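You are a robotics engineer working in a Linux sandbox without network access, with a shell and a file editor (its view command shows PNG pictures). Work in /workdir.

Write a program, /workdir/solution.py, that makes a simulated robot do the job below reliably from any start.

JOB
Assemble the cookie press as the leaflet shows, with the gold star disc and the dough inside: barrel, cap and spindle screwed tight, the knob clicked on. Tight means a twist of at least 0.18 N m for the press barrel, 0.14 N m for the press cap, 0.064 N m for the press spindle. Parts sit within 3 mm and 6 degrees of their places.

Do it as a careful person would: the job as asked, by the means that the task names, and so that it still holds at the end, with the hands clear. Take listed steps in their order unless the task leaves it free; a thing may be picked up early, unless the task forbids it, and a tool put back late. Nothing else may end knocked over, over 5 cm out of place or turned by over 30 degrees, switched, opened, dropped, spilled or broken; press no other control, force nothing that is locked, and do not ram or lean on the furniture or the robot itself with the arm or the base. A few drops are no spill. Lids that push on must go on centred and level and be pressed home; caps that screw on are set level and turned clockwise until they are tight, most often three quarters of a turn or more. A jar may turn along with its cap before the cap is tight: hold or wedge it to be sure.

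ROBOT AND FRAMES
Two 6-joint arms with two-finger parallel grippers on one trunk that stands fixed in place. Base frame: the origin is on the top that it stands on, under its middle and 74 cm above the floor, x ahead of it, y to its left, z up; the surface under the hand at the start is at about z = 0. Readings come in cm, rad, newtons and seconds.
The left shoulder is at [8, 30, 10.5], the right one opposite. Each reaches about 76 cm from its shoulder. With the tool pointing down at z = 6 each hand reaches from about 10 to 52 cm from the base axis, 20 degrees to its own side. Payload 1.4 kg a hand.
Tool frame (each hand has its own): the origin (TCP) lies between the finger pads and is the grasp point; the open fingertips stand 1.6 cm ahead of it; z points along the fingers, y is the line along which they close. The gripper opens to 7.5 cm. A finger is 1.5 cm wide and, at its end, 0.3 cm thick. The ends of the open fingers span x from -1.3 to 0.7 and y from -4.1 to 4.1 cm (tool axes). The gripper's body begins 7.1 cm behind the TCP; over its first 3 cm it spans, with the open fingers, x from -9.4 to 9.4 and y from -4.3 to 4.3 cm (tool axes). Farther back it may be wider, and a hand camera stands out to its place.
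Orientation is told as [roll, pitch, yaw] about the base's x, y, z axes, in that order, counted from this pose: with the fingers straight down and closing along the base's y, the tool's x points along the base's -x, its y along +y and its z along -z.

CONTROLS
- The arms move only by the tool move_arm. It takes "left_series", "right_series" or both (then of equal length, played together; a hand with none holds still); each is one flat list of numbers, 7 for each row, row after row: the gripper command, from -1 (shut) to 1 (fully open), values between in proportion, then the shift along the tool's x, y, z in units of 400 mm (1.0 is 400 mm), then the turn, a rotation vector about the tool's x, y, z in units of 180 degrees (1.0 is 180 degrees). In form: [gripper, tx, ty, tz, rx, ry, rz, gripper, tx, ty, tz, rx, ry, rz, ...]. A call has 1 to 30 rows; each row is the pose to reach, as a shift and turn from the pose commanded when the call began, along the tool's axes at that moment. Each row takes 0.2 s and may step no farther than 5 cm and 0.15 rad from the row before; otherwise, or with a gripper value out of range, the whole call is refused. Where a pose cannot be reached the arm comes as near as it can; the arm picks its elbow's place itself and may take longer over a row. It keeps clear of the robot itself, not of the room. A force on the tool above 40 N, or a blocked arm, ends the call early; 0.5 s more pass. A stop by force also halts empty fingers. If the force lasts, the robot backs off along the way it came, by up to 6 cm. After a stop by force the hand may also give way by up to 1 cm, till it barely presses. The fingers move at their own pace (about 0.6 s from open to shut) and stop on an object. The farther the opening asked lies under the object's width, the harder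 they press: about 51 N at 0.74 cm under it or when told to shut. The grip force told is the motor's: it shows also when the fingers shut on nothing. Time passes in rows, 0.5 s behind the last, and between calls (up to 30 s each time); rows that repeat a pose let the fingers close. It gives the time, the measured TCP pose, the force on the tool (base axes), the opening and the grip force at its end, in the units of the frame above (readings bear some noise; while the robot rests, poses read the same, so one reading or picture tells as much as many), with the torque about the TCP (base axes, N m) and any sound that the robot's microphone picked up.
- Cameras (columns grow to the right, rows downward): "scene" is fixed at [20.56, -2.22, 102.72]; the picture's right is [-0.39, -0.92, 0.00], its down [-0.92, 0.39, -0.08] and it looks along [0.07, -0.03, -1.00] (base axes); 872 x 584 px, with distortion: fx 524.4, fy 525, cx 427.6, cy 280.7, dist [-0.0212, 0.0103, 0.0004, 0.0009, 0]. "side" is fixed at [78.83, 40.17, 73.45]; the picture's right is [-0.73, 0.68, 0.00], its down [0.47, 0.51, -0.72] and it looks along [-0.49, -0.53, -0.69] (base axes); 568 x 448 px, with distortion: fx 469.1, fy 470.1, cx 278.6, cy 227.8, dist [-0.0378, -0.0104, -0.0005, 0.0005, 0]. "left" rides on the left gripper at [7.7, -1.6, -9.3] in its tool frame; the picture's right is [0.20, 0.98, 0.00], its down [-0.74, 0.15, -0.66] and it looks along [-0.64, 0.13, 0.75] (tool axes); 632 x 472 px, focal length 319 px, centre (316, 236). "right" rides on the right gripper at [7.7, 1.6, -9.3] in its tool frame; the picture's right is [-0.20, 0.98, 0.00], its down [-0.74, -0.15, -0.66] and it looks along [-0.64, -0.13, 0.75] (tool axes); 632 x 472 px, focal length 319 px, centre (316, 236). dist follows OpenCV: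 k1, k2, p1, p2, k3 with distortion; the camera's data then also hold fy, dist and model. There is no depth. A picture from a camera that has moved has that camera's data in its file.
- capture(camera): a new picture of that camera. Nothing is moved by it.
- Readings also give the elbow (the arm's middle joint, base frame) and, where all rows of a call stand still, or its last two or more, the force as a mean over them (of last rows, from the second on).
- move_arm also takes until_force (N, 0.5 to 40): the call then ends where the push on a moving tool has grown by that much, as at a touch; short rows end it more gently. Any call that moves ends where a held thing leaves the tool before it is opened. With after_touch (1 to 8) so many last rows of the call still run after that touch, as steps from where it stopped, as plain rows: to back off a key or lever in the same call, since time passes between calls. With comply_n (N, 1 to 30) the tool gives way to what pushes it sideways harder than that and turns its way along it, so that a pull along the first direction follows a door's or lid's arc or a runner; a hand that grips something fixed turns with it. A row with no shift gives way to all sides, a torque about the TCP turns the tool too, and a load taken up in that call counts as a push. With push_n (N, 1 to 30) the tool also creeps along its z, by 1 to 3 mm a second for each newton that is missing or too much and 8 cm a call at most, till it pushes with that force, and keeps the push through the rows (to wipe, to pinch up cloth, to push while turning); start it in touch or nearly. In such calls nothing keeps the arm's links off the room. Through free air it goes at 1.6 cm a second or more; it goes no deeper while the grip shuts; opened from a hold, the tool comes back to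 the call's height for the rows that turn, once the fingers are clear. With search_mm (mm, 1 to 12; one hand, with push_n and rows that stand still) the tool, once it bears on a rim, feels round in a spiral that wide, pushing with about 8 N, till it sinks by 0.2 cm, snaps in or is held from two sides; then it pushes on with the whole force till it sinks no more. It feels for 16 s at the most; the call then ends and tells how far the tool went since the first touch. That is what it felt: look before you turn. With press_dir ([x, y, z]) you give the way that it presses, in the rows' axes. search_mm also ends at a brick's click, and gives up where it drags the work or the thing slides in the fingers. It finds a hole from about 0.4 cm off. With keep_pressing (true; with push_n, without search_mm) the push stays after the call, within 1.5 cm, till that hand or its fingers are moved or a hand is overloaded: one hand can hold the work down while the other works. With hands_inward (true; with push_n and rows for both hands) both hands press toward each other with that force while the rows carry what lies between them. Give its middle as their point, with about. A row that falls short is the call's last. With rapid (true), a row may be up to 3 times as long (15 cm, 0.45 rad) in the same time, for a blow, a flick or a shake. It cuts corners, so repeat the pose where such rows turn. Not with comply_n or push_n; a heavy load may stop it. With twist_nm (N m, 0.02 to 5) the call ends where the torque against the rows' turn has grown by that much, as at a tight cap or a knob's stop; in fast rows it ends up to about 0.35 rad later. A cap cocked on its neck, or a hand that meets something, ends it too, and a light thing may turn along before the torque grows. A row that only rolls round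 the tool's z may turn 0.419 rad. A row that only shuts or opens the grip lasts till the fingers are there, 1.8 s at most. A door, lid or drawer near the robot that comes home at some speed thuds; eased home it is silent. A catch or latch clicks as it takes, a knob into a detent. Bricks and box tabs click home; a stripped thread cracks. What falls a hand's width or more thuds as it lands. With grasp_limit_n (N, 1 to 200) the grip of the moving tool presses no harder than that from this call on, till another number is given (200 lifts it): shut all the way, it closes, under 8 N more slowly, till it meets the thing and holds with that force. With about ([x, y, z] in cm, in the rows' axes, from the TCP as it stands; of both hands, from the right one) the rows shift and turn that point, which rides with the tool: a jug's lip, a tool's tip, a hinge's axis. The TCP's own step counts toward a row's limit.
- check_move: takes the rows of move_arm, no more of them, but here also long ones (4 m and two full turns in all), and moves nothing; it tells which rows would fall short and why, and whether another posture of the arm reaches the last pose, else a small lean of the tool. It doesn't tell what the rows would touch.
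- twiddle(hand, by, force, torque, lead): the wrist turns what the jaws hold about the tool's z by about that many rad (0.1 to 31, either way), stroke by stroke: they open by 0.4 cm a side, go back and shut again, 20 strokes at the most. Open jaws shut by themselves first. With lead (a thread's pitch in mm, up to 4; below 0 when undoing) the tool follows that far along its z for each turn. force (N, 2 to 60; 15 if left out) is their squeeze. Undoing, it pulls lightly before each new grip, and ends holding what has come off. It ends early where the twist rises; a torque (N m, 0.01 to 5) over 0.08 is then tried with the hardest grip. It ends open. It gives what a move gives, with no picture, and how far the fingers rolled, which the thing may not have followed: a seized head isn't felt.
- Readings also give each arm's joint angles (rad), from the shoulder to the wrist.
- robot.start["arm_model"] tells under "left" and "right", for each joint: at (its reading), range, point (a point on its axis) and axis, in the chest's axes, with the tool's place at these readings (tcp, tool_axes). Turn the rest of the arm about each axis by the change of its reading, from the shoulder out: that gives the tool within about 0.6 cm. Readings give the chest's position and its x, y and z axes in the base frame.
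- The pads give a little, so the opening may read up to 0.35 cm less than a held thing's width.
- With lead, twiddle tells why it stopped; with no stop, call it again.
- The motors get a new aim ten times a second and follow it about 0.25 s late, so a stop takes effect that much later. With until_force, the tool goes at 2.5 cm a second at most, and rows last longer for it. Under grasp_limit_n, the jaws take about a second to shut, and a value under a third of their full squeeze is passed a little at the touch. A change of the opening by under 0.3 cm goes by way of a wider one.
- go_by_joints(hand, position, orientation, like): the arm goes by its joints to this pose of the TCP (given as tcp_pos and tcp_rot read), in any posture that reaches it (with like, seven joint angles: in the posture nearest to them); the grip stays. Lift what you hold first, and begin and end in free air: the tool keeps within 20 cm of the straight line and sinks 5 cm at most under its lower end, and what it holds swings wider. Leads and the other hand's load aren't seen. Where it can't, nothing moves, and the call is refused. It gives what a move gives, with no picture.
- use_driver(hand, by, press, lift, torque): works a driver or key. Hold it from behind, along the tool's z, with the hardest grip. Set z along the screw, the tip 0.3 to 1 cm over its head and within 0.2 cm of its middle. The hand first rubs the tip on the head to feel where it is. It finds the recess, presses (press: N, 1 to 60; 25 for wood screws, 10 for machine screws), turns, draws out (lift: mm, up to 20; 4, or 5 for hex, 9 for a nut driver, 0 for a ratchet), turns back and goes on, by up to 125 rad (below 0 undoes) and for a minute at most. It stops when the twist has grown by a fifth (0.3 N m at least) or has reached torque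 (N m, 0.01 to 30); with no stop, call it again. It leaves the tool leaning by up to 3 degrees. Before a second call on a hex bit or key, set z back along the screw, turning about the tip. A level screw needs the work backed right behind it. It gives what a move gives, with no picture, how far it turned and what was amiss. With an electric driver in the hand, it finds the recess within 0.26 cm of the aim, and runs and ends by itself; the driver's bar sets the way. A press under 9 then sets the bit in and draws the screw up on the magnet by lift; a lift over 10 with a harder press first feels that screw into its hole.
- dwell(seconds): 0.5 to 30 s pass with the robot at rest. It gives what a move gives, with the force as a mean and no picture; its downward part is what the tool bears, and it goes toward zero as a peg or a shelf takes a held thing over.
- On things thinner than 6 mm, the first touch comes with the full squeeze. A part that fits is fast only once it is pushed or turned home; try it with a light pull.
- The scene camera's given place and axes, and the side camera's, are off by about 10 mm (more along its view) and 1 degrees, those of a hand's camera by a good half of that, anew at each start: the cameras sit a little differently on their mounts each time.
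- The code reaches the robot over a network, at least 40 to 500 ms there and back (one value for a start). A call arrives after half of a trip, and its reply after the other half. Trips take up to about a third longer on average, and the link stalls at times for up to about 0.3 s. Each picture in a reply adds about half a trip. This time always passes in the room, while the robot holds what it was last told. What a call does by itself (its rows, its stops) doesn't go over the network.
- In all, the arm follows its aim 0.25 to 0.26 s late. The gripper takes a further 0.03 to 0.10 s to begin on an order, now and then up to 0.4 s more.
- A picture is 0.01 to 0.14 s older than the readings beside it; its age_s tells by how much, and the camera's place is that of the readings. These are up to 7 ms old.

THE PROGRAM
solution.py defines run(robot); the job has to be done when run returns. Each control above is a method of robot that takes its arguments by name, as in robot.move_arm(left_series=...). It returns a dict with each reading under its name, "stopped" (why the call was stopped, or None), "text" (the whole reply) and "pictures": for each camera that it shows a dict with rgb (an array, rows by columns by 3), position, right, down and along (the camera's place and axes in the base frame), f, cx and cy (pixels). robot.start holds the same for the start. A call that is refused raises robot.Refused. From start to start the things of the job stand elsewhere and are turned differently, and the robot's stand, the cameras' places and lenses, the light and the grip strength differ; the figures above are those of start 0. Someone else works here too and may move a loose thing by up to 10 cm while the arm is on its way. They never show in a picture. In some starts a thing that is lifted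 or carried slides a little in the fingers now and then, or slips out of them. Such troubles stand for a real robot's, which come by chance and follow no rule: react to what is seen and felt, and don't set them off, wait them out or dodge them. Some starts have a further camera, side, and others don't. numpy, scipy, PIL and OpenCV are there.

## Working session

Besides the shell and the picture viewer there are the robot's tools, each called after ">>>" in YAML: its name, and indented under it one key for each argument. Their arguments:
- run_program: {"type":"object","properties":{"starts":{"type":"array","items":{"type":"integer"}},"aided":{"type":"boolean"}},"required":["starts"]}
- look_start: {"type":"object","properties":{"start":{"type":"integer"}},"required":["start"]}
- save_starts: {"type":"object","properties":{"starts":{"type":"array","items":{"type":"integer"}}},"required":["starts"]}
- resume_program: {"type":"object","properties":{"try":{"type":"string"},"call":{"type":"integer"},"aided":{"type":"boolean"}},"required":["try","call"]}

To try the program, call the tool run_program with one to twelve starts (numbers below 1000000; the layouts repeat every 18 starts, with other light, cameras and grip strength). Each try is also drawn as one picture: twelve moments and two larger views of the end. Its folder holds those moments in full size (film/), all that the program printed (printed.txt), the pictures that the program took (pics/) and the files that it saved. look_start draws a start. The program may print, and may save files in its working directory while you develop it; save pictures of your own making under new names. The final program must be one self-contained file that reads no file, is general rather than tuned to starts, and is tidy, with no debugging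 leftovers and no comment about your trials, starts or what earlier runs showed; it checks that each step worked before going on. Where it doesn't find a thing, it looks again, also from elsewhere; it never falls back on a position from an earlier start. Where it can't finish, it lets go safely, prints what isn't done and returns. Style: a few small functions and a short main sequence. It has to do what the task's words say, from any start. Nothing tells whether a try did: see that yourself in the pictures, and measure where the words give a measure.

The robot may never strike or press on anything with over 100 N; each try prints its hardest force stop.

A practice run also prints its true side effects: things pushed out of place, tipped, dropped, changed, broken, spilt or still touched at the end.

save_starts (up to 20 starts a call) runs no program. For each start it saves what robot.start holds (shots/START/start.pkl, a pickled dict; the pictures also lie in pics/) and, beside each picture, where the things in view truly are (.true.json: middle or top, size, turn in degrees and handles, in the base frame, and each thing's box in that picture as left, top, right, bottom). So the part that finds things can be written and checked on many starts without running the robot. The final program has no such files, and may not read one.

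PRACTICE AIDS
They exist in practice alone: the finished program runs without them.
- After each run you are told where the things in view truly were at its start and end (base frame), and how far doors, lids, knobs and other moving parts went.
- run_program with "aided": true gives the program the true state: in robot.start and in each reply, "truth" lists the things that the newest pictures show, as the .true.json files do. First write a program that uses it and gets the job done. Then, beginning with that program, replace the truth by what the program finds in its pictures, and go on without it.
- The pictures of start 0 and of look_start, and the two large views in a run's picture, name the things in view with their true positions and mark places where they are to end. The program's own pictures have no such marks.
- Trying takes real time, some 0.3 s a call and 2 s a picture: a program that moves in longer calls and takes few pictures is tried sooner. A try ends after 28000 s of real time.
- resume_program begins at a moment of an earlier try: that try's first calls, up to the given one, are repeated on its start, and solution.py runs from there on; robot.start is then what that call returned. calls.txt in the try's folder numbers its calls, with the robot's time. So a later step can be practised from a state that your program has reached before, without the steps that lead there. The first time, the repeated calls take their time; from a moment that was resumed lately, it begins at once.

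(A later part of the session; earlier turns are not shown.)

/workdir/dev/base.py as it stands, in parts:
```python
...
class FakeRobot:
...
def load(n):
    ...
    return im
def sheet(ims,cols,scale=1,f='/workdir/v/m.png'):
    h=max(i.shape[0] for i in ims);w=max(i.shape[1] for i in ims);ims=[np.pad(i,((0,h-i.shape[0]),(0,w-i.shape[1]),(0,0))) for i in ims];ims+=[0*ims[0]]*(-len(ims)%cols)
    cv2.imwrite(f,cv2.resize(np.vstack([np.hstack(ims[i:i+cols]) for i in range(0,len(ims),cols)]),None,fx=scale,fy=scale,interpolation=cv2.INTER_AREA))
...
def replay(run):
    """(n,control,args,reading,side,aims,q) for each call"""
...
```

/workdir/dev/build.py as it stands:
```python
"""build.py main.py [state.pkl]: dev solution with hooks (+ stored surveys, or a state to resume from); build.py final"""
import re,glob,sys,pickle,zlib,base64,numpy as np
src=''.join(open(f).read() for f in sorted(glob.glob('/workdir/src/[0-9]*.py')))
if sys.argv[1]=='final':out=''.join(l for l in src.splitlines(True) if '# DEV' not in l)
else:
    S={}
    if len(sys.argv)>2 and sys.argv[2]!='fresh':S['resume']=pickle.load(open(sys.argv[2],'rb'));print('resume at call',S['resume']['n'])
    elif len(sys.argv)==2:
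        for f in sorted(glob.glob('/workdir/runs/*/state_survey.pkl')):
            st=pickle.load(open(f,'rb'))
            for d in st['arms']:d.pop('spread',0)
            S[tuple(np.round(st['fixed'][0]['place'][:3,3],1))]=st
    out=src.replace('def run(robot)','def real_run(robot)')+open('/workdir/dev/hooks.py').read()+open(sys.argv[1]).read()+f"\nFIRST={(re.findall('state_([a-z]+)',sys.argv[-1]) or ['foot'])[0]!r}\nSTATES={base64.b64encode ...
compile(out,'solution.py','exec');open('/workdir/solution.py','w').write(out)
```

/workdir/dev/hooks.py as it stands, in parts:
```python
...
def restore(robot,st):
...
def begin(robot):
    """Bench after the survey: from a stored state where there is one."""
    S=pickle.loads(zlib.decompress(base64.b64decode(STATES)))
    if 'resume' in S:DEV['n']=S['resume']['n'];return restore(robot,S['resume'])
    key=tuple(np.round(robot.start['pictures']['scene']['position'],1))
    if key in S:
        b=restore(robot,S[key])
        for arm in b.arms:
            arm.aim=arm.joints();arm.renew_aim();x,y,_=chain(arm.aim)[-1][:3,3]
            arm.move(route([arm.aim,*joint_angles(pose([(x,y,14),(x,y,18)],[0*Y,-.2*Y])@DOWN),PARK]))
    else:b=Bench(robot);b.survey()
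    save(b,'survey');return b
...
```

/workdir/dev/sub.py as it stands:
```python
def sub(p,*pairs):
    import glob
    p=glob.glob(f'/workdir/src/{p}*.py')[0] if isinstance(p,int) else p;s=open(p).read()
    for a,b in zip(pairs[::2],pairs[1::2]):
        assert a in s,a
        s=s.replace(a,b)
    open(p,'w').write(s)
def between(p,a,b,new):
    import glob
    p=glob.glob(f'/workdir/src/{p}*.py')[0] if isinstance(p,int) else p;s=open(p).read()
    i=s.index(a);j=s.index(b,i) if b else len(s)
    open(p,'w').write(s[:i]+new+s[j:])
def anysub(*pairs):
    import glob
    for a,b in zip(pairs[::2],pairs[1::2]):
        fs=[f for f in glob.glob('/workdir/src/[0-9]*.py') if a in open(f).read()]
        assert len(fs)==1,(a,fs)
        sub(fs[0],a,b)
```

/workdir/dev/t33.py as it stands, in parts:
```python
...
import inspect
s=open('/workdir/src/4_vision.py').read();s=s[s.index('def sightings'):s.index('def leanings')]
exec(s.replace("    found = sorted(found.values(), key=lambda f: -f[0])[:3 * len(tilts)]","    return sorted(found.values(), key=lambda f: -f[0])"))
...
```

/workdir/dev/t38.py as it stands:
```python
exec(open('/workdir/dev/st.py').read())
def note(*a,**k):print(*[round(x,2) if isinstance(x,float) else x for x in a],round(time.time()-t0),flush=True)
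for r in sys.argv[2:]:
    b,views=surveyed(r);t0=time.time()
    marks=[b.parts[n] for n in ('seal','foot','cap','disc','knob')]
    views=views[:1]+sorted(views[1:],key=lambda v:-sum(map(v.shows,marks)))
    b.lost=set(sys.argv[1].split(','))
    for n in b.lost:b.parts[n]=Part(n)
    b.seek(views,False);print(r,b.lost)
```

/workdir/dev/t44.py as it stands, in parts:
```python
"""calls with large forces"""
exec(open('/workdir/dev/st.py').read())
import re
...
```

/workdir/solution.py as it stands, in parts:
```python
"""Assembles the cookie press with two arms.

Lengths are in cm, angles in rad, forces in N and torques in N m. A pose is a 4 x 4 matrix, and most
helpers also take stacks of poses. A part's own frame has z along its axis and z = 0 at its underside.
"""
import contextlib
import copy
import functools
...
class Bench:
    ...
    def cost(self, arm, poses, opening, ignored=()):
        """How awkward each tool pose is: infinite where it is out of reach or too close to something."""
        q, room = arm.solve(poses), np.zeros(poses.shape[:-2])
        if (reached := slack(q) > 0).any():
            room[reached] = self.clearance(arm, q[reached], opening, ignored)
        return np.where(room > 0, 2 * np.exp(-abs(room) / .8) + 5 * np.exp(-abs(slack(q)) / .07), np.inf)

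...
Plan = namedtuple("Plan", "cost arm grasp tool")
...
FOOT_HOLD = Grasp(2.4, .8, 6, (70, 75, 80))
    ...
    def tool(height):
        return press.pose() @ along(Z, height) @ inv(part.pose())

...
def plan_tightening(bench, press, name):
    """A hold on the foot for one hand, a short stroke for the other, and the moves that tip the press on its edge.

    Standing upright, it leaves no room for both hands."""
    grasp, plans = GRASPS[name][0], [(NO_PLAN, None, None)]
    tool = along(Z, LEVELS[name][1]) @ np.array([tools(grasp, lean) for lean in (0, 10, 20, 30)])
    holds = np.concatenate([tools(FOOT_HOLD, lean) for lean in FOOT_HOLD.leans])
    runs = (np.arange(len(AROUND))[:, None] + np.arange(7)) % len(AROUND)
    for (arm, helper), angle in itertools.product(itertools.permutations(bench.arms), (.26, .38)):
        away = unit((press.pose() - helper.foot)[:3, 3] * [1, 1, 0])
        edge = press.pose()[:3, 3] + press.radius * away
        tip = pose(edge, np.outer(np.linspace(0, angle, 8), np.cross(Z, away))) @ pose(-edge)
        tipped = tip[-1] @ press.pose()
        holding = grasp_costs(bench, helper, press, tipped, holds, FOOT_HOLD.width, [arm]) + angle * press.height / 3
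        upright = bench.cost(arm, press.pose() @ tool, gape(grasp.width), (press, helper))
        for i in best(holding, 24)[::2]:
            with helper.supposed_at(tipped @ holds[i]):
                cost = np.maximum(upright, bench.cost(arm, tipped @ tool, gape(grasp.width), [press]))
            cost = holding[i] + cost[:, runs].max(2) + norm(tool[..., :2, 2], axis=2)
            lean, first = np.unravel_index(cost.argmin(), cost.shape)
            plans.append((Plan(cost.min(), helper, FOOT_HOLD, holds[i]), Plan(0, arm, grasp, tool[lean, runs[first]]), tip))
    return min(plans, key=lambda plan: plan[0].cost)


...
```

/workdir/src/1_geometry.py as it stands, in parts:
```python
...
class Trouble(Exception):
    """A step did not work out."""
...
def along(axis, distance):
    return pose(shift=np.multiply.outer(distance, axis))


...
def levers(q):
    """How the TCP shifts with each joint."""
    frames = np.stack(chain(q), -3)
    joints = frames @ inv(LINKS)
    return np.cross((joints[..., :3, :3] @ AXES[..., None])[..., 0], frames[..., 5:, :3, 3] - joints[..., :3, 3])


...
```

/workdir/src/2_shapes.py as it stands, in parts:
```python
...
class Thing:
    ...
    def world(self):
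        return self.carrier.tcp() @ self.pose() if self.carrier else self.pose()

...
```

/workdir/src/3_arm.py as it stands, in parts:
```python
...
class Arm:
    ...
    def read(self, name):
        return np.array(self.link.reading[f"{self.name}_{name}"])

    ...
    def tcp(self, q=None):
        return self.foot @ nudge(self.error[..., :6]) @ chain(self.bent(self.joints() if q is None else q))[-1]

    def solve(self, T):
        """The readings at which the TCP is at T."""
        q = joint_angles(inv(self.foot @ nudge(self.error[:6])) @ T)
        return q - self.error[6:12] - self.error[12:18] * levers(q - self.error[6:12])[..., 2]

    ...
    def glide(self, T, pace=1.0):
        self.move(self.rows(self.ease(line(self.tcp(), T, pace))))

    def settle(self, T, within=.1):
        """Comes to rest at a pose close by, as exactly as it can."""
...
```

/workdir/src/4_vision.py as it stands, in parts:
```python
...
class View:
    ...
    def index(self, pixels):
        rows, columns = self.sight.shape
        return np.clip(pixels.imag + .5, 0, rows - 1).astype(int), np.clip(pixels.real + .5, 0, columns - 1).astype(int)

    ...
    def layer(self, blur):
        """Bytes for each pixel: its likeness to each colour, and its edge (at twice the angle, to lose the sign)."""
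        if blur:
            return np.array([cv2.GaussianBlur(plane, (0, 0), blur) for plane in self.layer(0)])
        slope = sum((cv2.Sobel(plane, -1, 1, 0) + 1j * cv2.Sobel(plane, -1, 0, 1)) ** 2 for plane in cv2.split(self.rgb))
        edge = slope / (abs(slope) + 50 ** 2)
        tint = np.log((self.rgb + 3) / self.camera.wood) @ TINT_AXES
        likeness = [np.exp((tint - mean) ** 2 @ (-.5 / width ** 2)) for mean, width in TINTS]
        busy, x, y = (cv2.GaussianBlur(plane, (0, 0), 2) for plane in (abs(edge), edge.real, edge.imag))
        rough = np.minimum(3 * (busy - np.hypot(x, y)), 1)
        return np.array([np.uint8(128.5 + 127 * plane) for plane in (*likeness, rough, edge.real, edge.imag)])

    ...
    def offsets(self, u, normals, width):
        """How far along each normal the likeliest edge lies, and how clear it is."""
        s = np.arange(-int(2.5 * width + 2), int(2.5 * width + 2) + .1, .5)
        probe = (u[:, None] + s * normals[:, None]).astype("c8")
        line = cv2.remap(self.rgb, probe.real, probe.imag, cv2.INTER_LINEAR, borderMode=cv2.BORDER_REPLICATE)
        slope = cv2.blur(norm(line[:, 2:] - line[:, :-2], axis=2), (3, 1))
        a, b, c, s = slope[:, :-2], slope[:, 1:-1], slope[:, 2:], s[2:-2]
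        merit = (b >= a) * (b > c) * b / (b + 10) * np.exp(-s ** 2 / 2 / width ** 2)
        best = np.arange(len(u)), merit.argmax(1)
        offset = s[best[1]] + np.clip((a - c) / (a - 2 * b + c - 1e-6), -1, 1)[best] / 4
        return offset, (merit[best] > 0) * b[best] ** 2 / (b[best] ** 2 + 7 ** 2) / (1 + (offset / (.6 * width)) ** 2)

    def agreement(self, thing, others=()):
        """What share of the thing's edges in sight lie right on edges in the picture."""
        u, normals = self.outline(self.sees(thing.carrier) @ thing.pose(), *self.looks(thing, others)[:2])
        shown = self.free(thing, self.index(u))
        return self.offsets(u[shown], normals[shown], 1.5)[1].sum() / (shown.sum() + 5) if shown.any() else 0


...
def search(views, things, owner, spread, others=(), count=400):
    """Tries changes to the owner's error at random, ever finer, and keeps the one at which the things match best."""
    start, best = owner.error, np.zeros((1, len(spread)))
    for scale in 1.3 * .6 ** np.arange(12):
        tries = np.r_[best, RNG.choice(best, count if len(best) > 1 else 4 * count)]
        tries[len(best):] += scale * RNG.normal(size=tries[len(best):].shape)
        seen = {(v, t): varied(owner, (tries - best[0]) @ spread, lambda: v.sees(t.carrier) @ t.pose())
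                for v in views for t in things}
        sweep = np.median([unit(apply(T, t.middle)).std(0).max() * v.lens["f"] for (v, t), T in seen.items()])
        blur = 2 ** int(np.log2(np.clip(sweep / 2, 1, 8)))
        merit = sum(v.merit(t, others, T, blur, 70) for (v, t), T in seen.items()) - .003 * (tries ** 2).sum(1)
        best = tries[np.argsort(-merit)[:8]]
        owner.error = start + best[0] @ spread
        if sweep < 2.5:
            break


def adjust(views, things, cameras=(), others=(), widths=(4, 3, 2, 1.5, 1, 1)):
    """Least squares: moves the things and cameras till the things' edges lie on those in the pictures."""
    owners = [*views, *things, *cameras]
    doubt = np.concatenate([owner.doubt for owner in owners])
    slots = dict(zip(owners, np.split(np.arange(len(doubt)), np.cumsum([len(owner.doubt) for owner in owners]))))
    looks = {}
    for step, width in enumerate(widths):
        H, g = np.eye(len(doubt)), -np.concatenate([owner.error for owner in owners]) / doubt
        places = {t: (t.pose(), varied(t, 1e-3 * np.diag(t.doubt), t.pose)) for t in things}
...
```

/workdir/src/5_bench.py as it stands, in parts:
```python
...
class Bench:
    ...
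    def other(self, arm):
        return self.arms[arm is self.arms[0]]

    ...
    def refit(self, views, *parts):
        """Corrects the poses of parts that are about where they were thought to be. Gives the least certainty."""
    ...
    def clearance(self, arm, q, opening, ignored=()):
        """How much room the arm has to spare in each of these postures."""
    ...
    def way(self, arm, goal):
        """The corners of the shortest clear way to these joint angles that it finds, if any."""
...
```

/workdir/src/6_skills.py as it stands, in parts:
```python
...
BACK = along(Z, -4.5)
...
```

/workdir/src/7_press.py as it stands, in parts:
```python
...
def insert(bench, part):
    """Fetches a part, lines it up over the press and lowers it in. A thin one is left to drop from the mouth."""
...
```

```bash
cd /workdir; cat > /tmp/t.py <<'E'
exec(open('/workdir/dev/st.py').read())
import re
R=[]
for f in sorted(glob.glob('/workdir/runs/04[2-4]*/notes.txt')):
    t=open(f).read();run=f.split('/')[-2];L={x[0]:x for x in replay(run)}
    for m in re.finditer(r'close_on (\w+) (\w+) \S+ lean (\S+) h (\S+).*?\n.*?\n\[(\d+) \d+s\] refit .*?\n\[(\d+) \d+s\]  width',t):
        st=pickle.load(open(f[:-9]+f'case_{int(m[5]):04d}_{m[1]}.pkl','rb'))[0];b=restore(FakeRobot(st['reading']),st);arm=b.arms[m[2]=='left']
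        if int(m[6]) not in L:continue
        q=L[int(m[6])][5][-1]
        R.append((round(b.clearance(arm,q[None],L[int(m[6])][3][m[2]+'_width']+.8,[b.parts[m[1]],b.other(arm)])[0],2),run,m[1],m[3],m[4]))
print(len(R));[print(r) for r in sorted(R)[:14]]
E
python3 /tmp/t.py
```

```text
411
(np.float64(-2.53), '044_start85', 'foot', '80.00', '2.40')
(np.float64(-1.55), '042_start55', 'spindle', '-95.00', '6.50')
(np.float64(-0.13), '044_start58', 'foot', '80.00', '2.40')
(np.float64(-0.11), '044_start58', 'foot', '80.00', '2.40')
(np.float64(-0.09), '044_start85', 'cap', '25.00', '1')
(np.float64(-0.07), '043_start62', 'cap', '-30.00', '1')
(np.float64(-0.07), '043_start65', 'foot', '80.00', '2.40')
(np.float64(-0.04), '042_start55', 'cap', '-30.00', '1')
(np.float64(0.01), '044_start54', 'foot', '80.00', '2.40')
(np.float64(0.04), '044_start54', 'seal', '-0.00', '0.20')
(np.float64(0.04), '044_start61', 'cap', '15.00', '1')
(np.float64(0.04), '044_start63', 'foot', '80.00', '2.40')
(np.float64(0.06), '042_start59', 'cap', '25.00', '1')
(np.float64(0.06), '043_start57', 'barrel', '-95.00', '9.70')
```

```bash
cd /workdir; grep -v "^  " runs/042_start55/notes.txt | grep -B8 -A8 "close_on spindle .* lean -95" | cut -c1-170
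cat > /tmp/e.py <<'E'
import sys;sys.path.insert(0,'/workdir/dev')
from sub import *
anysub('''    T = part.world() @ plan.tool
    arm.glide(T @ along(Z, -3))
    arm.settle(T)
    if norm((arm.tcp() - T)[:3, 3]) > .6:
''','''    T = part.world() @ plan.tool
    if bench.clearance(arm, arm.solve(T[None]), plan.grasp.width + .8, (part, bench.other(arm))) < -.6:
        raise Trouble(f"as the {part.name} lies, the hand has no room")
    arm.glide(T @ along(Z, -3))
    arm.settle(T)
    if norm((arm.tcp() - T)[:3, 3]) > .6:
        arm.glide(arm.tcp() @ BACK)
''',
'''            if norm(miss @ levers(goal)) < within:
''','''            if not within < norm(miss @ levers(goal)) < 1:
''',
'''"""Comes to rest at a pose close by, as exactly as it can."""''','''"""Comes to rest at a pose close by, as exactly as it can. It does not insist where something is in the way."""''',
'bench.refit(views, part, press) < .18','bench.refit(views, part, press) < .1')
E
python3 /tmp/e.py; cat dev/reh.py
```

```text
[683 1481s]  width 5.86 miss [ 0.05  0.06 -0.04] bias [-0.26 -3.16 -3.44  0.92 -3.26 -2.31]
[687 1486s] fits [0.58 0.79]
[687 1486s] refit 0.79 foot [0.01 0.03 0.06] ax [ 0. -0. -0.]
[691 1510s] ODD {'stopped': 'stopped in row 15 (right hand): the torque grew by the amount asked; the commanded pose is now the measured one'}
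[691 1510s] stroke -0.04 F [ 0.  -0.3  0.6] off [ 0.03 -0.25  0.  ] turned 0.29 w 5.75
[693 1512s] TRUE foot [29.0, -10.6, 4.1] t20 y127; piston [30.6, -13.6, 12.9] t21 y53; cap [31.0, -14.2, 15.0] t20 y-120;
[708 1536s] SAVED spindle0
[708 1538s] plan spindle goal 3 of 8 6.86
[708 1538s] close_on spindle right 6.86 lean -95.00 h 6.50 [ 27.7  -36.4    2.17]
[712 1542s] fits [0.14 0.25 0.16 0.29 0.14 0.29 0.41 1.2 ]
[712 1542s] refit 1.20 spindle [-2.57  1.11 -0.5 ] ax [ 0.4  -0.25  0.08]
[715 1545s]  width 2.17 miss [-0.05  0.01  0.05] bias [-0.3  -2.46 -0.93  1.15  0.02 -1.48]
[718 1548s] fits [0.49 0.77 0.51 0.78]
[718 1548s] refit 0.78 spindle [ 0.04  0.03 -0.59] ax [-0.01 -0.    0.08]
[722 1556s] fits [0.58 0.83]
[722 1556s] refit 0.83 spindle [ 0.02  0.01 -0.07] ax [-0.   -0.    0.01]
[728 1563s] fits [0.63 1.23]
"""kinematic rehearsal: reh.py layouts..."""
exec(open('/workdir/dev/base.py').read())
import json,traceback
OUT=[]
def note(*a,**k):
    if a[0] in('TROUBLE',):OUT.append('!! '+str(a[2]))
def truth(*a):pass
def save(*a):pass
def stalled(*a):return False
class Fake:
    class Refused(Exception):pass
    def __init__(s):
        s.T={n:chain(PARK)[-1] for n in('left','right')};s.w={'left':7.5,'right':7.5};s.thing={'left':0,'right':0};s.start=s.r()
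    def r(s,**k):
        o={'pictures':{},'stopped':None,'text':'click','heard':'snap',**k}
        for n,T in s.T.items():
            T=pose([6,30 if n=='left' else -30,0])@T@DOWN
            o.update({n+'_tcp_pos':T[:3,3],n+'_tcp_rot':Rotation.from_matrix(T[:3,:3]).as_euler('xyz'),n+'_width':s.w[n],n+'_wrist_force':np.zeros(3),n+'_wrist_torque':np.zeros(3)})
        return o
    def dwell(s,**k):return s.r()
    def go_by_joints(s,**k):return s.r()
    def move_arm(s,twist_nm=None,**k):
        n='left' if 'left_series' in k else 'right';row=np.reshape(k[n+'_series'],(-1,7))[-1]
        s.T[n]=s.T[n]@nudge(row[1:]*np.repeat([40,np.pi],3));o=(row[0]+1)*3.75;s.w[n]=o if o>.01 else s.thing[n]
        return s.r(stopped='x',text='torque grew') if twist_nm else s.r()
class V:camera=0;doubt=1;paint=lambda *a:0;shows=lambda s,p:0;merit=lambda *a:1
adjust=lambda *a,**k:0;STIFFNESS=STIFFNESS*1000
Bench.look=lambda s,*c:[V(),V()]
Bench.refit=lambda s,*a:1
_close=close_on
def close_on(bench,part,plan,force):
    bench.link.robot.thing[plan.arm.name]=plan.grasp.width-.1
    OUT.append(f"{'H' if part.carrier else ''}{plan.arm.name[0]}{np.degrees(np.arctan2(-plan.tool[2,0],-plan.tool[2,2])):.0f}/{plan.cost:.1f}");_close(bench,part,plan,force)
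_w=Bench.watch
def watch(s,*a):
    try:_w(s,*a);d=norm((a[0].tcp()@a[0].eye())[:3,3]-a[1]);OUT.extend([f'w{d:.0f}']*int(d>30))
    except Trouble:OUT.append('NOWATCH');raise
Bench.watch=watch
_carry=carry
def carry(bench,part,goals):
    g=_carry(bench,part,goals);a=part.carrier;OUT.append(f"s{slack(a.solve(g.pose@inv(part.pose()))):.2f}".replace("0.","."));return g
def bench_of(n):
    b=Bench(Fake());b.fixed=[0]
    for a in b.arms:a.mount=MO[a.name];a.bias*=0
    tp=truth_poses([t for f in glob.glob(f'/workdir/shots/{n}/pics/*.true.json') for t in json.load(open(f))['things']])
    b.board.put(tp.pop('board'),STILL);b.parts={k:Part(k,T,RESTING) for k,T in tp.items()};b.lost=set()
    b.fittings=[Part(name,b.board.pose()@pose([x,y,BOARD[2]])) for name,x,y in FITTINGS]
    return b
if __name__=='__main__':
  for n in map(int,sys.argv[1:]):
    b=bench_of(n);t=time.time();OUT.clear()
    for name in ['foot',*LEVELS]:
        OUT.append('|'+name[:4])
        try:ok=name in b.parts and persist(b,name)
        except Exception:OUT.append(traceback.format_exc()[-400:]);break
        if name=='foot':OUT.append(str(b.parts['foot'].pose()[:2,3].round()))
        elif not ok:
            b.parts.pop(name,0);b.parts['foot'].add(name,LEVELS[name][1])
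            for a in b.arms:a.held=None
    print('L',n,f'{time.time()-t:.0f}s',*OUT,flush=True)
```

```bash
cd /workdir; grep -h ODD runs/04[1-4]*/notes.txt | sed 's/^\[[^]]*\] //; s/[0-9.]\+/N/g' | cut -c1-170 | sort | uniq -c | sort -rn | head -30; python3 dev/build.py final; wc solution.py; awk 'length>120{print FILENAME": "FNR": "length}' solution.py; python3 - <<'E'
import ast,re
s=open('/workdir/solution.py').read();t=ast.parse(s)
names=[n.name for n in ast.walk(t) if isinstance(n,(ast.FunctionDef,ast.ClassDef))]+[x.id for n in t.body if isinstance(n,ast.Assign) for x in ast.walk(n.targets[0]) if isinstance(x,ast.Name)]
print([n for n in names if len(re.findall(r'\b'+n+r'\b',s))<2])
print(sorted([(n.end_lineno-n.lineno+1,n.name) for n in ast.walk(t) if isinstance(n,ast.FunctionDef)])[::-1][:14])
E
```

```text
     70 ODD {'stopped': 'stopped in row N (right hand): the torque grew by the amount asked; the commanded pose is now the measured one'}
     27 ODD {'heard': 'snap'}
     15 ODD {'stopped': 'stopped in row N (left hand): the torque grew by the amount asked; the commanded pose is now the measured one'}
      4 ODD {'stopped': 'stopped in row N (right hand): the held thing left the tool; the commanded pose is now the measured one'}
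      2 ODD {'stopped': 'stopped in row N (left hand): the held thing left the tool; the commanded pose is now the measured one'}
      2 ODD {'left hand out of reach, approached as far as the arm can': 'row N (row N: the arm would meet the other arm; short by N cm and N rad)'}
      1 ODD {'right hand out of reach, approached as far as the arm can': 'row N (row N: the arm would meet the other arm; short by N cm and N rad)'}
 1575 10085 79303 solution.py
solution.py: 591: 121
solution.py: 1466: 124
[]
[(34, 'adjust'), (29, 'calibrate'), (23, 'way'), (23, 'insert'), (23, 'check_seat'), (22, 'plan_tightening'), (22, 'mount'), (21, 'tighten'), (21, 'looks'), (21, 'close_on'), (20, 'watch'), (19, 'stroke'), (19, 'fit_from'), (18, 'take_stock')]
```

```bash
cd /workdir; grep -l "would meet" runs/04*/notes.txt; cat > /tmp/e.py <<'E'
import sys;sys.path.insert(0,'/workdir/dev')
from sub import *
anysub('''"""Assembles the cookie press with two arms.

''','''"""Assembles the cookie press with two arms.

The robot first looks around, which gives it the parts' places and the errors of its arms and cameras. Then it adds
the parts in the leaflet's order, lining each up in the pictures of both hands and looking how it sits. To tighten
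a thread, one hand holds the foot ring while the other turns till the torque rises.

''',
'''        slope = sum((cv2.Sobel(plane, -1, 1, 0) + 1j * cv2.Sobel(plane, -1, 0, 1)) ** 2 for plane in cv2.split(self.rgb))
''','''        slope = ((cv2.Sobel(self.rgb, -1, 1, 0) + 1j * cv2.Sobel(self.rgb, -1, 0, 1)) ** 2).sum(2)
''',
'''            plans.append((Plan(cost.min(), helper, FOOT_HOLD, holds[i]), Plan(0, arm, grasp, tool[lean, runs[first]]), tip))
''','''            hold = Plan(cost.min(), helper, FOOT_HOLD, holds[i])
            plans.append((hold, Plan(0, arm, grasp, tool[lean, runs[first]]), tip))
''')
between(4,'''        line = cv2.remap(''','''    def agreement(''','''        strip = cv2.remap(self.rgb, probe.real, probe.imag, cv2.INTER_LINEAR, borderMode=cv2.BORDER_REPLICATE)
        slope = cv2.blur(norm(strip[:, 2:] - strip[:, :-2], axis=2), (3, 1))
        a, b, c, s = slope[:, :-2], slope[:, 1:-1], slope[:, 2:], s[2:-2]
        merit = (b >= a) * (b > c) * b / (b + 10) * np.exp(-s ** 2 / 2 / width ** 2)
        peak = np.arange(len(u)), merit.argmax(1)
        offset = s[peak[1]] + np.clip((a - c) / (a - 2 * b + c - 1e-6), -1, 1)[peak] / 4
        return offset, (merit[peak] > 0) * b[peak] ** 2 / (b[peak] ** 2 + 7 ** 2) / (1 + (offset / (.6 * width)) ** 2)

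''')
s=open('/workdir/src/4_vision.py').read();i=s.index('    start, best = owner.error');j=s.index('def adjust')
import re
open('/workdir/src/4_vision.py','w').write(s[:i]+re.sub(r'\bbest\b','kept',s[i:j])+s[j:])
E
python3 /tmp/e.py; export OMP_NUM_THREADS=1; python3 dev/reh.py 1 9 2>&1 | tail -4 & python3 dev/t38.py 'slit disc,piston' 043_start67; wait; python3 dev/build.py final; awk 'length>120' solution.py; grep -n -E "note\(|truth|save\(|DEV|open\(" solution.py
```

```text
runs/040_start19/notes.txt
runs/041_start36/notes.txt
runs/044_start54/notes.txt
seek slit disc 0.47 [ 40.83 -11.4    2.77] [ 0. -0.  1.] 0 2
seek slit disc 0.46 [ 40.82 -11.38   2.77] [0. 0. 1.] 1 2
seek slit disc 0.43 [ 40.89 -11.09   2.77] [0. 0. 1.] 2 6
seek slit disc 0.48 [ 40.98 -10.98   2.78] [ 0. -0.  1.] 3 10
seek slit disc 0.31 [ 40.88 -11.15   2.78] [ 0. -0.  1.] 4 11
seek slit disc 0.84 [25.03 21.01  2.76] [-0.  0.  1.] 5 15
seek piston 1.3 [ 41.19 -11.22   2.76] [0. 0. 1.] 0 16
043_start67 set()
L 1 65s |foot r-0/0.5 s.49 [ 27. -11.] |disc r20/1.7 s.54 |seal l20/1.7 s.39 |barr l25/0.7 s.33 r-0/-25.0 r10/0.0 l80/3.0 |doug r25/1.7 s.46 |pist r15/1.5 s.28 |cap r-30/3.0 s.19 r10/-14.8 r20/0.0 l80/3.2 |spin r-95/7.3 s.22 r80/3.0 s.54 r30/-6.2 r30/0.0 l70/2.8 |knob r50/1.8 s.44
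L 9 55s |foot r-0/0.5 s.49 [21.  1.] |disc l-0/1.0 s.43 |seal l-0/1.4 s.43 |barr r35/0.8 s.73 l-0/-24.0 r-0/0.0 l80/3.6 |doug l25/1.8 s.51 |pist r15/1.5 s.31 |cap r15/2.1 s.34 l10/-16.8 r20/0.0 l80/3.5 |spin l65/1.7 s.79 r30/-5.2 r30/0.0 l70/2.9 |knob r35/1.6 s.43
```

```bash
cd /workdir; for r in 044_start54 041_start36; do grep -v "^  " runs/$r/notes.txt | grep -B7 -A5 "would meet" | cut -c1-260; echo; done
```

```text
[118 545s] refit 0.69 disc [-0.09  0.02  0.12] ax [ 0.01 -0.    0.  ] foot [0.1  0.04 0.  ] ax [-0.  0. -0.]
[118 546s] measure [0.13 3.71 0.01]
[119 548s] TRUE foot [19.2, -1.7, 1.7] t0 y-119; disc [19.0, -1.7, 3.9] t0 y-95;
[124 560s] fits [0.5  0.54 0.52 0.48 0.61 0.66 0.6  0.66 0.59 0.66]
[124 560s] refit 0.66 disc [-0.01  0.01  0.01] ax [ 0.   -0.01  0.  ] foot [-0.04 -0.01 -0.03] ax [ 0.  0. -0.]
[124 560s] measure [0.03 3.82 0.01]
[125 562s] TRUE foot [19.2, -1.7, 1.7] t0 y-119; disc [19.2, -1.6, 4.0] t0 y-95;
[131 568s] ODD {'right hand out of reach, approached as far as the arm can': 'row 2 (row 2: the arm would meet the other arm; short by 0.8 cm and 0.087 rad)'}
[135 577s] fits [0.71 1.17]
[135 577s] refit 1.17 foot [ 0.16  0.04 -0.  ] ax [-0.  0. -0.]
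[135 577s] seat disc [0.12 1.32 0.01] [0.62 0.75 1.53]
[136 579s] TRUE foot [19.2, -1.6, 1.7] t0 y-119; disc [19.2, -1.5, 1.4] t0 y-94;
[144 586s] SAVED seal0

[102 687s]  width 4.72 miss [-0.01 -0.04 -0.02] bias [ 0.12 -1.63 -1.95 -0.17 -0.59 -2.47]
[105 691s] fits [0.5  0.44 0.48 0.43 0.53 0.45]
[105 691s] refit 0.45 disc [-0.15  0.03  0.27] ax [ 0.04 -0.02  0.  ]
[111 710s] fits [0.55 0.55 0.63 0.73 0.62 0.73]
[111 710s] refit 0.73 disc [ 0.22  0.   -0.36] ax [-0.08  0.01 -0.  ] foot [-0.16  0.1   0.03] ax [-0. -0. -0.]
[111 710s] measure [0.26 5.57 0.07]
[112 713s] TRUE foot [18.8, -1.9, 1.7] t0 y84; disc [19.1, -2.0, 5.8] t1 y-100;
[113 715s] ODD {'left hand out of reach, approached as far as the arm can': 'row 3 (row 3: the arm would meet the other arm; short by 0.6 cm and 0.017 rad)'}
[113 715s] TROUBLE disc the left arm was stopped: out of reach
[123 743s] SAVED disc1
[129 765s] fits [0.57 0.63 0.56 0.62 0.56 0.6 ]
[129 765s] refit 0.63 disc [-0.01  0.01  0.02] ax [-0.    0.01  0.  ] foot [0.09 0.06 0.07] ax [-0.  0. -0.]
[129 765s] measure [0.3  4.96 0.02]
--
[134 777s] refit 0.62 disc [ 0.04 -0.02  0.03] ax [ 0.05 -0.   -0.  ] foot [ 0.   -0.03 -0.04] ax [-0.  0. -0.]
[134 777s] measure [0.08 3.91 0.05]
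[135 780s] TRUE foot [18.8, -1.9, 1.7] t0 y84; disc [18.8, -1.9, 4.1] t3 y160;
[140 794s] fits [0.62 0.54 0.58 0.55 0.57 0.56]
[140 794s] refit 0.54 disc [ 0.02 -0.01 -0.04] ax [-0.01 -0.   -0.  ] foot [-0.01  0.09  0.02] ax [-0.  0. -0.]
[140 794s] measure [0.07 3.81 0.01]
[141 797s] TRUE foot [18.8, -1.9, 1.7] t0 y84; disc [18.8, -1.9, 4.0] t0 y160;
[147 805s] ODD {'left hand out of reach, approached as far as the arm can': 'row 1 (row 1: the arm would meet the other arm; short by 1.7 cm and 0.035 rad)'}
[151 818s] fits [0.72 1.09]
[151 818s] refit 1.09 foot [ 0.06 -0.18  0.01] ax [-0.  0. -0.]
[151 818s] seat disc [0.1  1.08 0.02] [0.   0.87 1.15]
[152 820s] TRUE foot [18.8, -1.9, 1.7] t0 y84; disc [18.8, -2.0, 1.4] t0 y160;
[160 833s] SAVED seal0
```

>>> run_program:
  starts: [1009,1011,1013,1016,1018,1019,1020,1022]

```text
start 1009: the program ran to its end; ended at 2294 s after 1145 calls; force stops 0; side effects: none; picture: runs/045_start1009/film.png
truly, at the start (base frame, cm): press foot ring middle [20.1, -8.6, 2.5], turned -56.0 degrees; star disc middle [25.7, 13.6, 2.8], turned -91.0 degrees; sealing ring middle [33.7, 12.0, 2.8], turned -91.0 degrees; dough roll middle [23.8, 2.8, 5.2], turned -5.0 degrees; press piston middle [43.6, -19.7, 2.8], turned 30.0 degrees; press barrel middle [43.9, 18.0, 6.7], turned 14.0 degrees; press cap middle [16.6, -22.6, 1.5], turned 95.0 degrees; press spindle middle [27.2, -36.2, 2.1], turned -48.0 degrees; press knob middle [40.0, 3.1, 2.6], turned 178.0 degrees; slit disc middle [25.8, 21.6, 2.8], turned -91.0 degrees; cookie press board middle [37.9, -1.6, 2.1], turned -91.0 degrees; leaflet middle [66.0, -2.8, 13.3], turned -90.0 degrees
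truly, at the end (base frame, cm): press foot ring middle [28.3, -10.7, 2.9], turned -135.0 degrees; press barrel middle [28.3, -10.7, 8.7], turned -62.0 degrees; press cap middle [28.3, -10.7, 14.5], turned 41.0 degrees; press spindle middle [28.3, -10.7, 18.5], turned -131.0 degrees; press knob middle [28.3, -10.7, 23.1], turned 120.0 degrees; slit disc middle [25.8, 21.6, 2.8], turned -91.0 degrees; cookie press board middle [38.0, -1.6, 2.1], turned -91.0 degrees
At the barrel: the left arm was stopped: stopped in row 8 (left hand): the held thing left the tool; the commanded pose is now the measured one.
At the cap: the cap is not where I saw it.
At the spindle: as the spindle lies, the hand has no room.
The cookie press is assembled.

start 1011: the program ran to its end; ended at 2058 s after 991 calls; force stops 0; side effects: none; picture: runs/045_start1011/film.png
truly, at the start (base frame, cm): press foot ring middle [21.4, -24.0, 1.7], turned -169.0 degrees; star disc middle [30.5, 13.2, 2.8], turned -90.0 degrees; sealing ring middle [38.5, 11.7, 2.8], turned -90.0 degrees; dough roll middle [33.7, -29.9, 5.2], turned -167.0 degrees; press piston middle [21.8, 8.7, 1.6], turned -39.0 degrees; press barrel middle [18.3, 1.5, 2.4], turned -92.0 degrees; press cap middle [25.2, -35.4, 2.2], turned -146.0 degrees; press spindle middle [33.4, -12.3, 2.1], turned 32.0 degrees; press knob middle [34.6, 2.6, 2.6], turned -36.0 degrees; slit disc middle [30.5, 21.2, 2.8], turned -90.0 degrees; cookie press board middle [43.0, -1.8, 2.1], turned -90.0 degrees; leaflet middle [70.4, -3.6, 13.3], turned -90.0 degrees
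truly, at the end (base frame, cm): press foot ring middle [21.9, -11.9, 1.7], turned 158.0 degrees; press barrel middle [21.9, -11.9, 7.5], turned 161.0 degrees; press cap middle [21.9, -11.9, 13.3], turned 100.0 degrees; press spindle middle [21.9, -11.9, 17.3], turned 150.0 degrees; press knob middle [21.9, -11.9, 21.9], turned -63.0 degrees; slit disc middle [30.5, 21.2, 2.8], turned -90.0 degrees; cookie press board middle [43.0, -1.8, 2.1], turned -90.0 degrees
The cookie press is assembled.

start 1013: the program ran to its end; ended at 1993 s after 974 calls; force stops 0; side effects: none; picture: runs/045_start1013/film.png
truly, at the start (base frame, cm): press foot ring middle [36.3, 3.0, 2.9], turned -107.0 degrees; star disc middle [30.5, 13.2, 2.8], turned -90.0 degrees; sealing ring middle [38.5, 11.7, 2.8], turned -90.0 degrees; dough roll middle [21.1, -16.8, 1.9], turned 89.0 degrees; press piston middle [46.2, -33.2, 2.8], turned 10.0 degrees; press barrel middle [19.7, 0.1, 2.4], turned -91.0 degrees; press cap middle [35.6, -16.0, 2.7], turned -61.0 degrees; press spindle middle [38.5, -32.7, 2.1], turned 180.0 degrees; press knob middle [19.2, -35.6, 1.4], turned -100.0 degrees; slit disc middle [30.5, 21.2, 2.8], turned -90.0 degrees; cookie press board middle [43.0, -1.8, 2.1], turned -90.0 degrees; leaflet middle [71.0, -2.8, 13.3], turned -90.0 degrees
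truly, at the end (base frame, cm): press foot ring middle [36.8, -4.2, 2.9], turned 34.0 degrees; press barrel middle [36.8, -4.2, 8.7], turned 11.0 degrees; press cap middle [36.8, -4.2, 14.5], turned 133.0 degrees; press spindle middle [36.8, -4.2, 18.5], turned 174.0 degrees; press knob middle [36.8, -4.2, 23.1], turned -32.0 degrees; slit disc middle [30.5, 21.2, 2.8], turned -90.0 degrees; cookie press board middle [43.0, -1.8, 2.1], turned -90.0 degrees
The cookie press is assembled.

start 1016: the program ran to its end; ended at 2099 s after 935 calls; force stops 0; side effects: none; picture: runs/045_start1016/film.png
truly, at the start (base frame, cm): press foot ring middle [28.7, -6.3, 2.3], turned 78.0 degrees; star disc middle [35.5, 13.2, 2.8], turned -90.0 degrees; sealing ring middle [43.5, 11.7, 2.8], turned -90.0 degrees; dough roll middle [26.6, -20.8, 4.0], turned -117.0 degrees; press piston middle [30.8, 3.0, 2.3], turned 62.0 degrees; press barrel middle [40.3, 28.8, 6.7], turned -99.0 degrees; press cap middle [26.9, -29.3, 1.5], turned 145.0 degrees; press spindle middle [46.2, -27.0, 2.1], turned -111.0 degrees; press knob middle [49.8, -18.2, 2.6], turned -43.0 degrees; slit disc middle [35.5, 21.2, 2.8], turned -90.0 degrees; cookie press board middle [48.0, -1.8, 2.1], turned -90.0 degrees; leaflet middle [76.0, -2.8, 13.3], turned -90.0 degrees
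truly, at the end (base frame, cm): press foot ring middle [19.9, -7.2, 1.7], turned 141.0 degrees; press barrel middle [19.9, -7.2, 7.5], turned 108.0 degrees; press cap middle [19.9, -7.2, 13.3], turned -117.0 degrees; press spindle middle [19.9, -7.2, 17.3], turned -146.0 degrees; press knob middle [19.9, -7.2, 21.9], turned 11.0 degrees; slit disc middle [35.5, 21.2, 2.8], turned -90.0 degrees
At the disc: the left arm was stopped: stopped in row 3 (left hand): the held thing left the tool; the commanded pose is now the measured one.
The cookie press is assembled.

start 1018: the program ran to its end; ended at 1855 s after 909 calls; force stops 0; side effects: none; picture: runs/045_start1018/film.png
truly, at the start (base frame, cm): press foot ring middle [29.8, 3.4, 2.9], turned 121.0 degrees; star disc middle [30.5, 13.2, 2.8], turned -90.0 degrees; sealing ring middle [38.5, 11.7, 2.8], turned -90.0 degrees; dough roll middle [46.5, -21.7, 5.2], turned 76.0 degrees; press piston middle [36.0, -39.0, 2.3], turned -130.0 degrees; press barrel middle [37.6, 27.4, 6.7], turned 153.0 degrees; press cap middle [39.9, -27.1, 2.7], turned -88.0 degrees; press spindle middle [23.8, -30.2, 4.3], turned 121.0 degrees; press knob middle [47.9, 4.0, 2.6], turned -13.0 degrees; slit disc middle [30.5, 21.2, 2.8], turned -90.0 degrees; cookie press board middle [43.0, -1.8, 2.1], turned -90.0 degrees; leaflet middle [71.0, -2.8, 13.3], turned -90.0 degrees
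truly, at the end (base frame, cm): press foot ring middle [21.3, -4.2, 1.7], turned -105.0 degrees; press barrel middle [21.3, -4.2, 7.5], turned 77.0 degrees; press cap middle [21.3, -4.2, 13.3], turned -109.0 degrees; press spindle middle [21.3, -4.2, 17.3], turned -123.0 degrees; press knob middle [21.3, -4.2, 21.9], turned -7.0 degrees; slit disc middle [30.5, 21.2, 2.8], turned -90.0 degrees
The cookie press is assembled.

start 1019: the program ran to its end; ended at 2394 s after 1056 calls; force stops 0; side effects: none; picture: runs/045_start1019/film.png
truly, at the start (base frame, cm): press foot ring middle [27.7, -10.6, 1.7], turned -115.0 degrees; star disc middle [35.5, 13.2, 2.8], turned -90.0 degrees; sealing ring middle [43.5, 11.7, 2.8], turned -90.0 degrees; dough roll middle [48.9, -16.7, 5.2], turned -31.0 degrees; press piston middle [29.1, -20.9, 1.6], turned -71.0 degrees; press barrel middle [48.4, 21.0, 6.7], turned 9.0 degrees; press cap middle [44.2, -27.9, 2.7], turned -19.0 degrees; press spindle middle [28.5, -2.0, 4.3], turned -103.0 degrees; press knob middle [47.1, -37.3, 2.6], turned 81.0 degrees; slit disc middle [35.5, 21.2, 2.8], turned -90.0 degrees; cookie press board middle [48.0, -1.8, 2.1], turned -90.0 degrees; leaflet middle [76.2, -3.9, 13.3], turned -88.0 degrees
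truly, at the end (base frame, cm): press foot ring middle [15.6, -3.5, 1.7], turned -23.0 degrees; press barrel middle [15.6, -3.5, 7.5], turned -96.0 degrees; press cap middle [15.5, -3.5, 13.3], turned -8.0 degrees; press spindle middle [15.5, -3.5, 17.3], turned -98.0 degrees; press knob middle [15.5, -3.5, 21.9], turned -104.0 degrees; slit disc middle [35.5, 21.2, 2.8], turned -90.0 degrees
The cookie press is assembled.

start 1020: the program ran to its end; ended at 1893 s after 924 calls; force stops 0; side effects: none; picture: runs/045_start1020/film.png
truly, at the start (base frame, cm): press foot ring middle [31.5, -12.6, 2.9], turned -97.0 degrees; star disc middle [30.5, 13.2, 2.8], turned -90.0 degrees; sealing ring middle [38.5, 11.7, 2.8], turned -90.0 degrees; dough roll middle [28.5, 4.0, 5.2], turned -5.0 degrees; press piston middle [37.4, 4.6, 2.8], turned -34.0 degrees; press barrel middle [46.9, 21.9, 6.7], turned 60.0 degrees; press cap middle [44.8, -9.9, 2.7], turned -81.0 degrees; press spindle middle [26.4, -37.0, 1.8], turned 109.0 degrees; press knob middle [21.9, -19.8, 1.4], turned -119.0 degrees; slit disc middle [30.5, 21.2, 2.8], turned -90.0 degrees; cookie press board middle [43.0, -1.8, 2.1], turned -90.0 degrees; leaflet middle [71.2, -4.7, 13.3], turned -93.0 degrees
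truly, at the end (base frame, cm): press foot ring middle [16.9, -6.3, 1.7], turned -116.0 degrees; press barrel middle [16.9, -6.3, 7.5], turned -80.0 degrees; press cap middle [16.9, -6.3, 13.3], turned -98.0 degrees; press spindle middle [16.9, -6.3, 17.3], turned -148.0 degrees; press knob middle [16.9, -6.3, 21.9], turned -67.0 degrees; slit disc middle [30.5, 21.2, 2.8], turned -90.0 degrees; cookie press board middle [43.0, -1.8, 2.1], turned -90.0 degrees
The cookie press is assembled.

start 1022: the program ran to its end; ended at 1816 s after 911 calls; force stops 0; side effects: none; picture: runs/045_start1022/film.png
truly, at the start (base frame, cm): press foot ring middle [34.3, -6.3, 2.9], turned -158.0 degrees; star disc middle [30.5, 13.2, 2.8], turned -90.0 degrees; sealing ring middle [38.5, 11.7, 2.8], turned -90.0 degrees; dough roll middle [37.0, 2.4, 5.2], turned -167.0 degrees; press piston middle [22.6, -30.9, 1.6], turned 127.0 degrees; press barrel middle [21.2, -1.2, 5.5], turned -59.0 degrees; press cap middle [30.8, -21.3, 2.7], turned -38.0 degrees; press spindle middle [20.7, 6.8, 4.3], turned -152.0 degrees; press knob middle [44.6, -5.0, 2.6], turned -81.0 degrees; slit disc middle [30.5, 21.2, 2.8], turned -90.0 degrees; cookie press board middle [43.0, -1.8, 2.1], turned -90.0 degrees; leaflet middle [71.3, -2.4, 13.3], turned -90.0 degrees
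truly, at the end (base frame, cm): press foot ring middle [32.5, -10.1, 2.9], turned -158.0 degrees; press barrel middle [32.5, -10.1, 8.7], turned -177.0 degrees; press cap middle [32.5, -10.1, 14.5], turned -107.0 degrees; press spindle middle [32.5, -10.1, 18.5], turned 166.0 degrees; press knob middle [32.5, -10.1, 23.1], turned -147.0 degrees; slit disc middle [30.5, 21.2, 2.8], turned -90.0 degrees; cookie press board middle [43.0, -1.8, 2.1], turned -90.0 degrees
The cookie press is assembled.
```

```bash
cd /workdir; cp solution.py final_v1.py; ls runs/045_start1019 runs/045_start1019/pics | head -20; grep -n -i "twist" runs/045_start1019/calls.txt | cut -c1-330; head -c 900 runs/045_start1019/calls.txt
```

```text
runs/045_start1019:
calls.txt
film
film.png
pics
printed.txt
solution.py

runs/045_start1019/pics:
000_left.json
000_left.png
000_right.json
000_right.png
000_scene.json
000_scene.png
000_side.json
000_side.png
007_scene.json
007_scene.png
008_side.json
1 1.0 s go_by_joints
2 4.3 s move_arm
3 5.4 s go_by_joints
4 8.7 s move_arm
5 10.0 s dwell
6 10.4 s capture
7 11.1 s capture
8 14.6 s move_arm
9 16.0 s dwell
10 16.4 s capture
11 18.8 s move_arm
12 20.1 s dwell
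13 20.5 s capture
14 25.2 s move_arm
15 26.5 s dwell
16 26.9 s capture
17 29.4 s move_arm
18 30.8 s dwell
19 31.1 s capture
20 35.3 s move_arm
21 36.7 s dwell
22 37.0 s capture
23 40.5 s move_arm
24 43.6 s move_arm
25 45.0 s dwell
26 45.3 s capture
27 47.6 s move_arm
28 49.0 s dwell
29 49.4 s capture
30 52.2 s move_arm
31 53.6 s dwell
32 53.9 s capture
33 58.6 s move_arm
34 61.9 s move_arm
35 63.2 s dwell
36 63.6 s capture
37 66.0 s move_arm
38 67.3 s dwell
39 67.7 s capture
40 72.4 s move_arm
41 73.8 s dwell
42 74.2 s capture
43 76.7 s move_arm
44 78.1 s dwell
45 78.4 s capture
46 82.5 s move_arm
47 83.9 s dwell
48 84.3 s capture
49 87.8 s move_arm
50 90.8 s move_arm
51 92.2 s dw
```

View /workdir/runs/045_start1009/film.png

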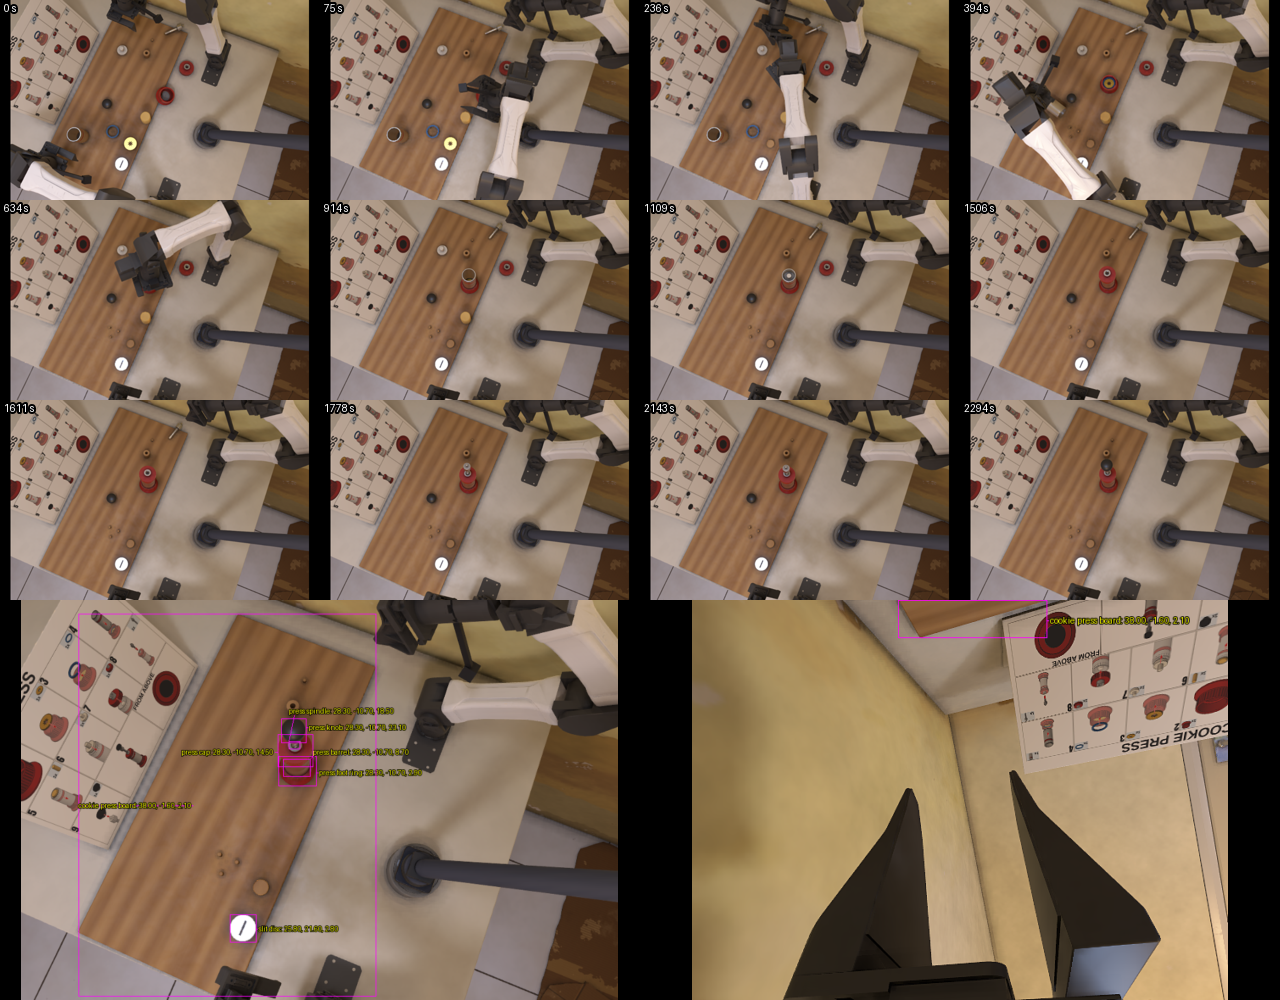

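```bash
cd /workdir; cat > dev/stages.py <<'E'
"""stages.py run:x,y ... : scene crops round the press, one row per run"""
import sys,glob,json,cv2,numpy as np
rows=[]
for a in sys.argv[1:]:
    run,xy=a.split(':');P=np.array([*eval(xy),9]);ims=[];last=None
    for f in sorted(glob.glob(f'/workdir/runs/*_start{run}/pics/*_scene.png'),key=lambda f:int(f.split('/')[-1].split('_')[0]))[3:]:
        c=json.load(open(f[:-3]+'json'));d=P-c['position'];z=d@c['along'];u,v=c['cx']+c['f']*d@c['right']/z,c['cy']+c['f']*d@c['down']/z
        k=120/(17*c['f']/z);im=cv2.warpAffine(cv2.imread(f),np.array([[k,0,60-k*u],[0,k,60-k*v]]),(120,120),flags=cv2.INTER_CUBIC)
        if last is None or (abs(cv2.blur(im,(3,3)).astype(int)-cv2.blur(last,(3,3))).max(2)>25).sum()>40:ims.append(im);last=im
    r=np.hstack((ims+[0*im]*15)[:15]);cv2.putText(r,run,(0,12),0,.45,(0,255,0));rows.append(r)
cv2.imwrite('/workdir/v/m.png',np.vstack(rows))
E
python3 dev/stages.py 1009:28.3,-10.7 1011:21.9,-11.9 1013:36.8,-4.2 1016:19.9,-7.2 1018:21.3,-4.2 1019:17,-3.5 1020:16.9,-6.3 1022:32.5,-10.1
```

```text
(no output)
```

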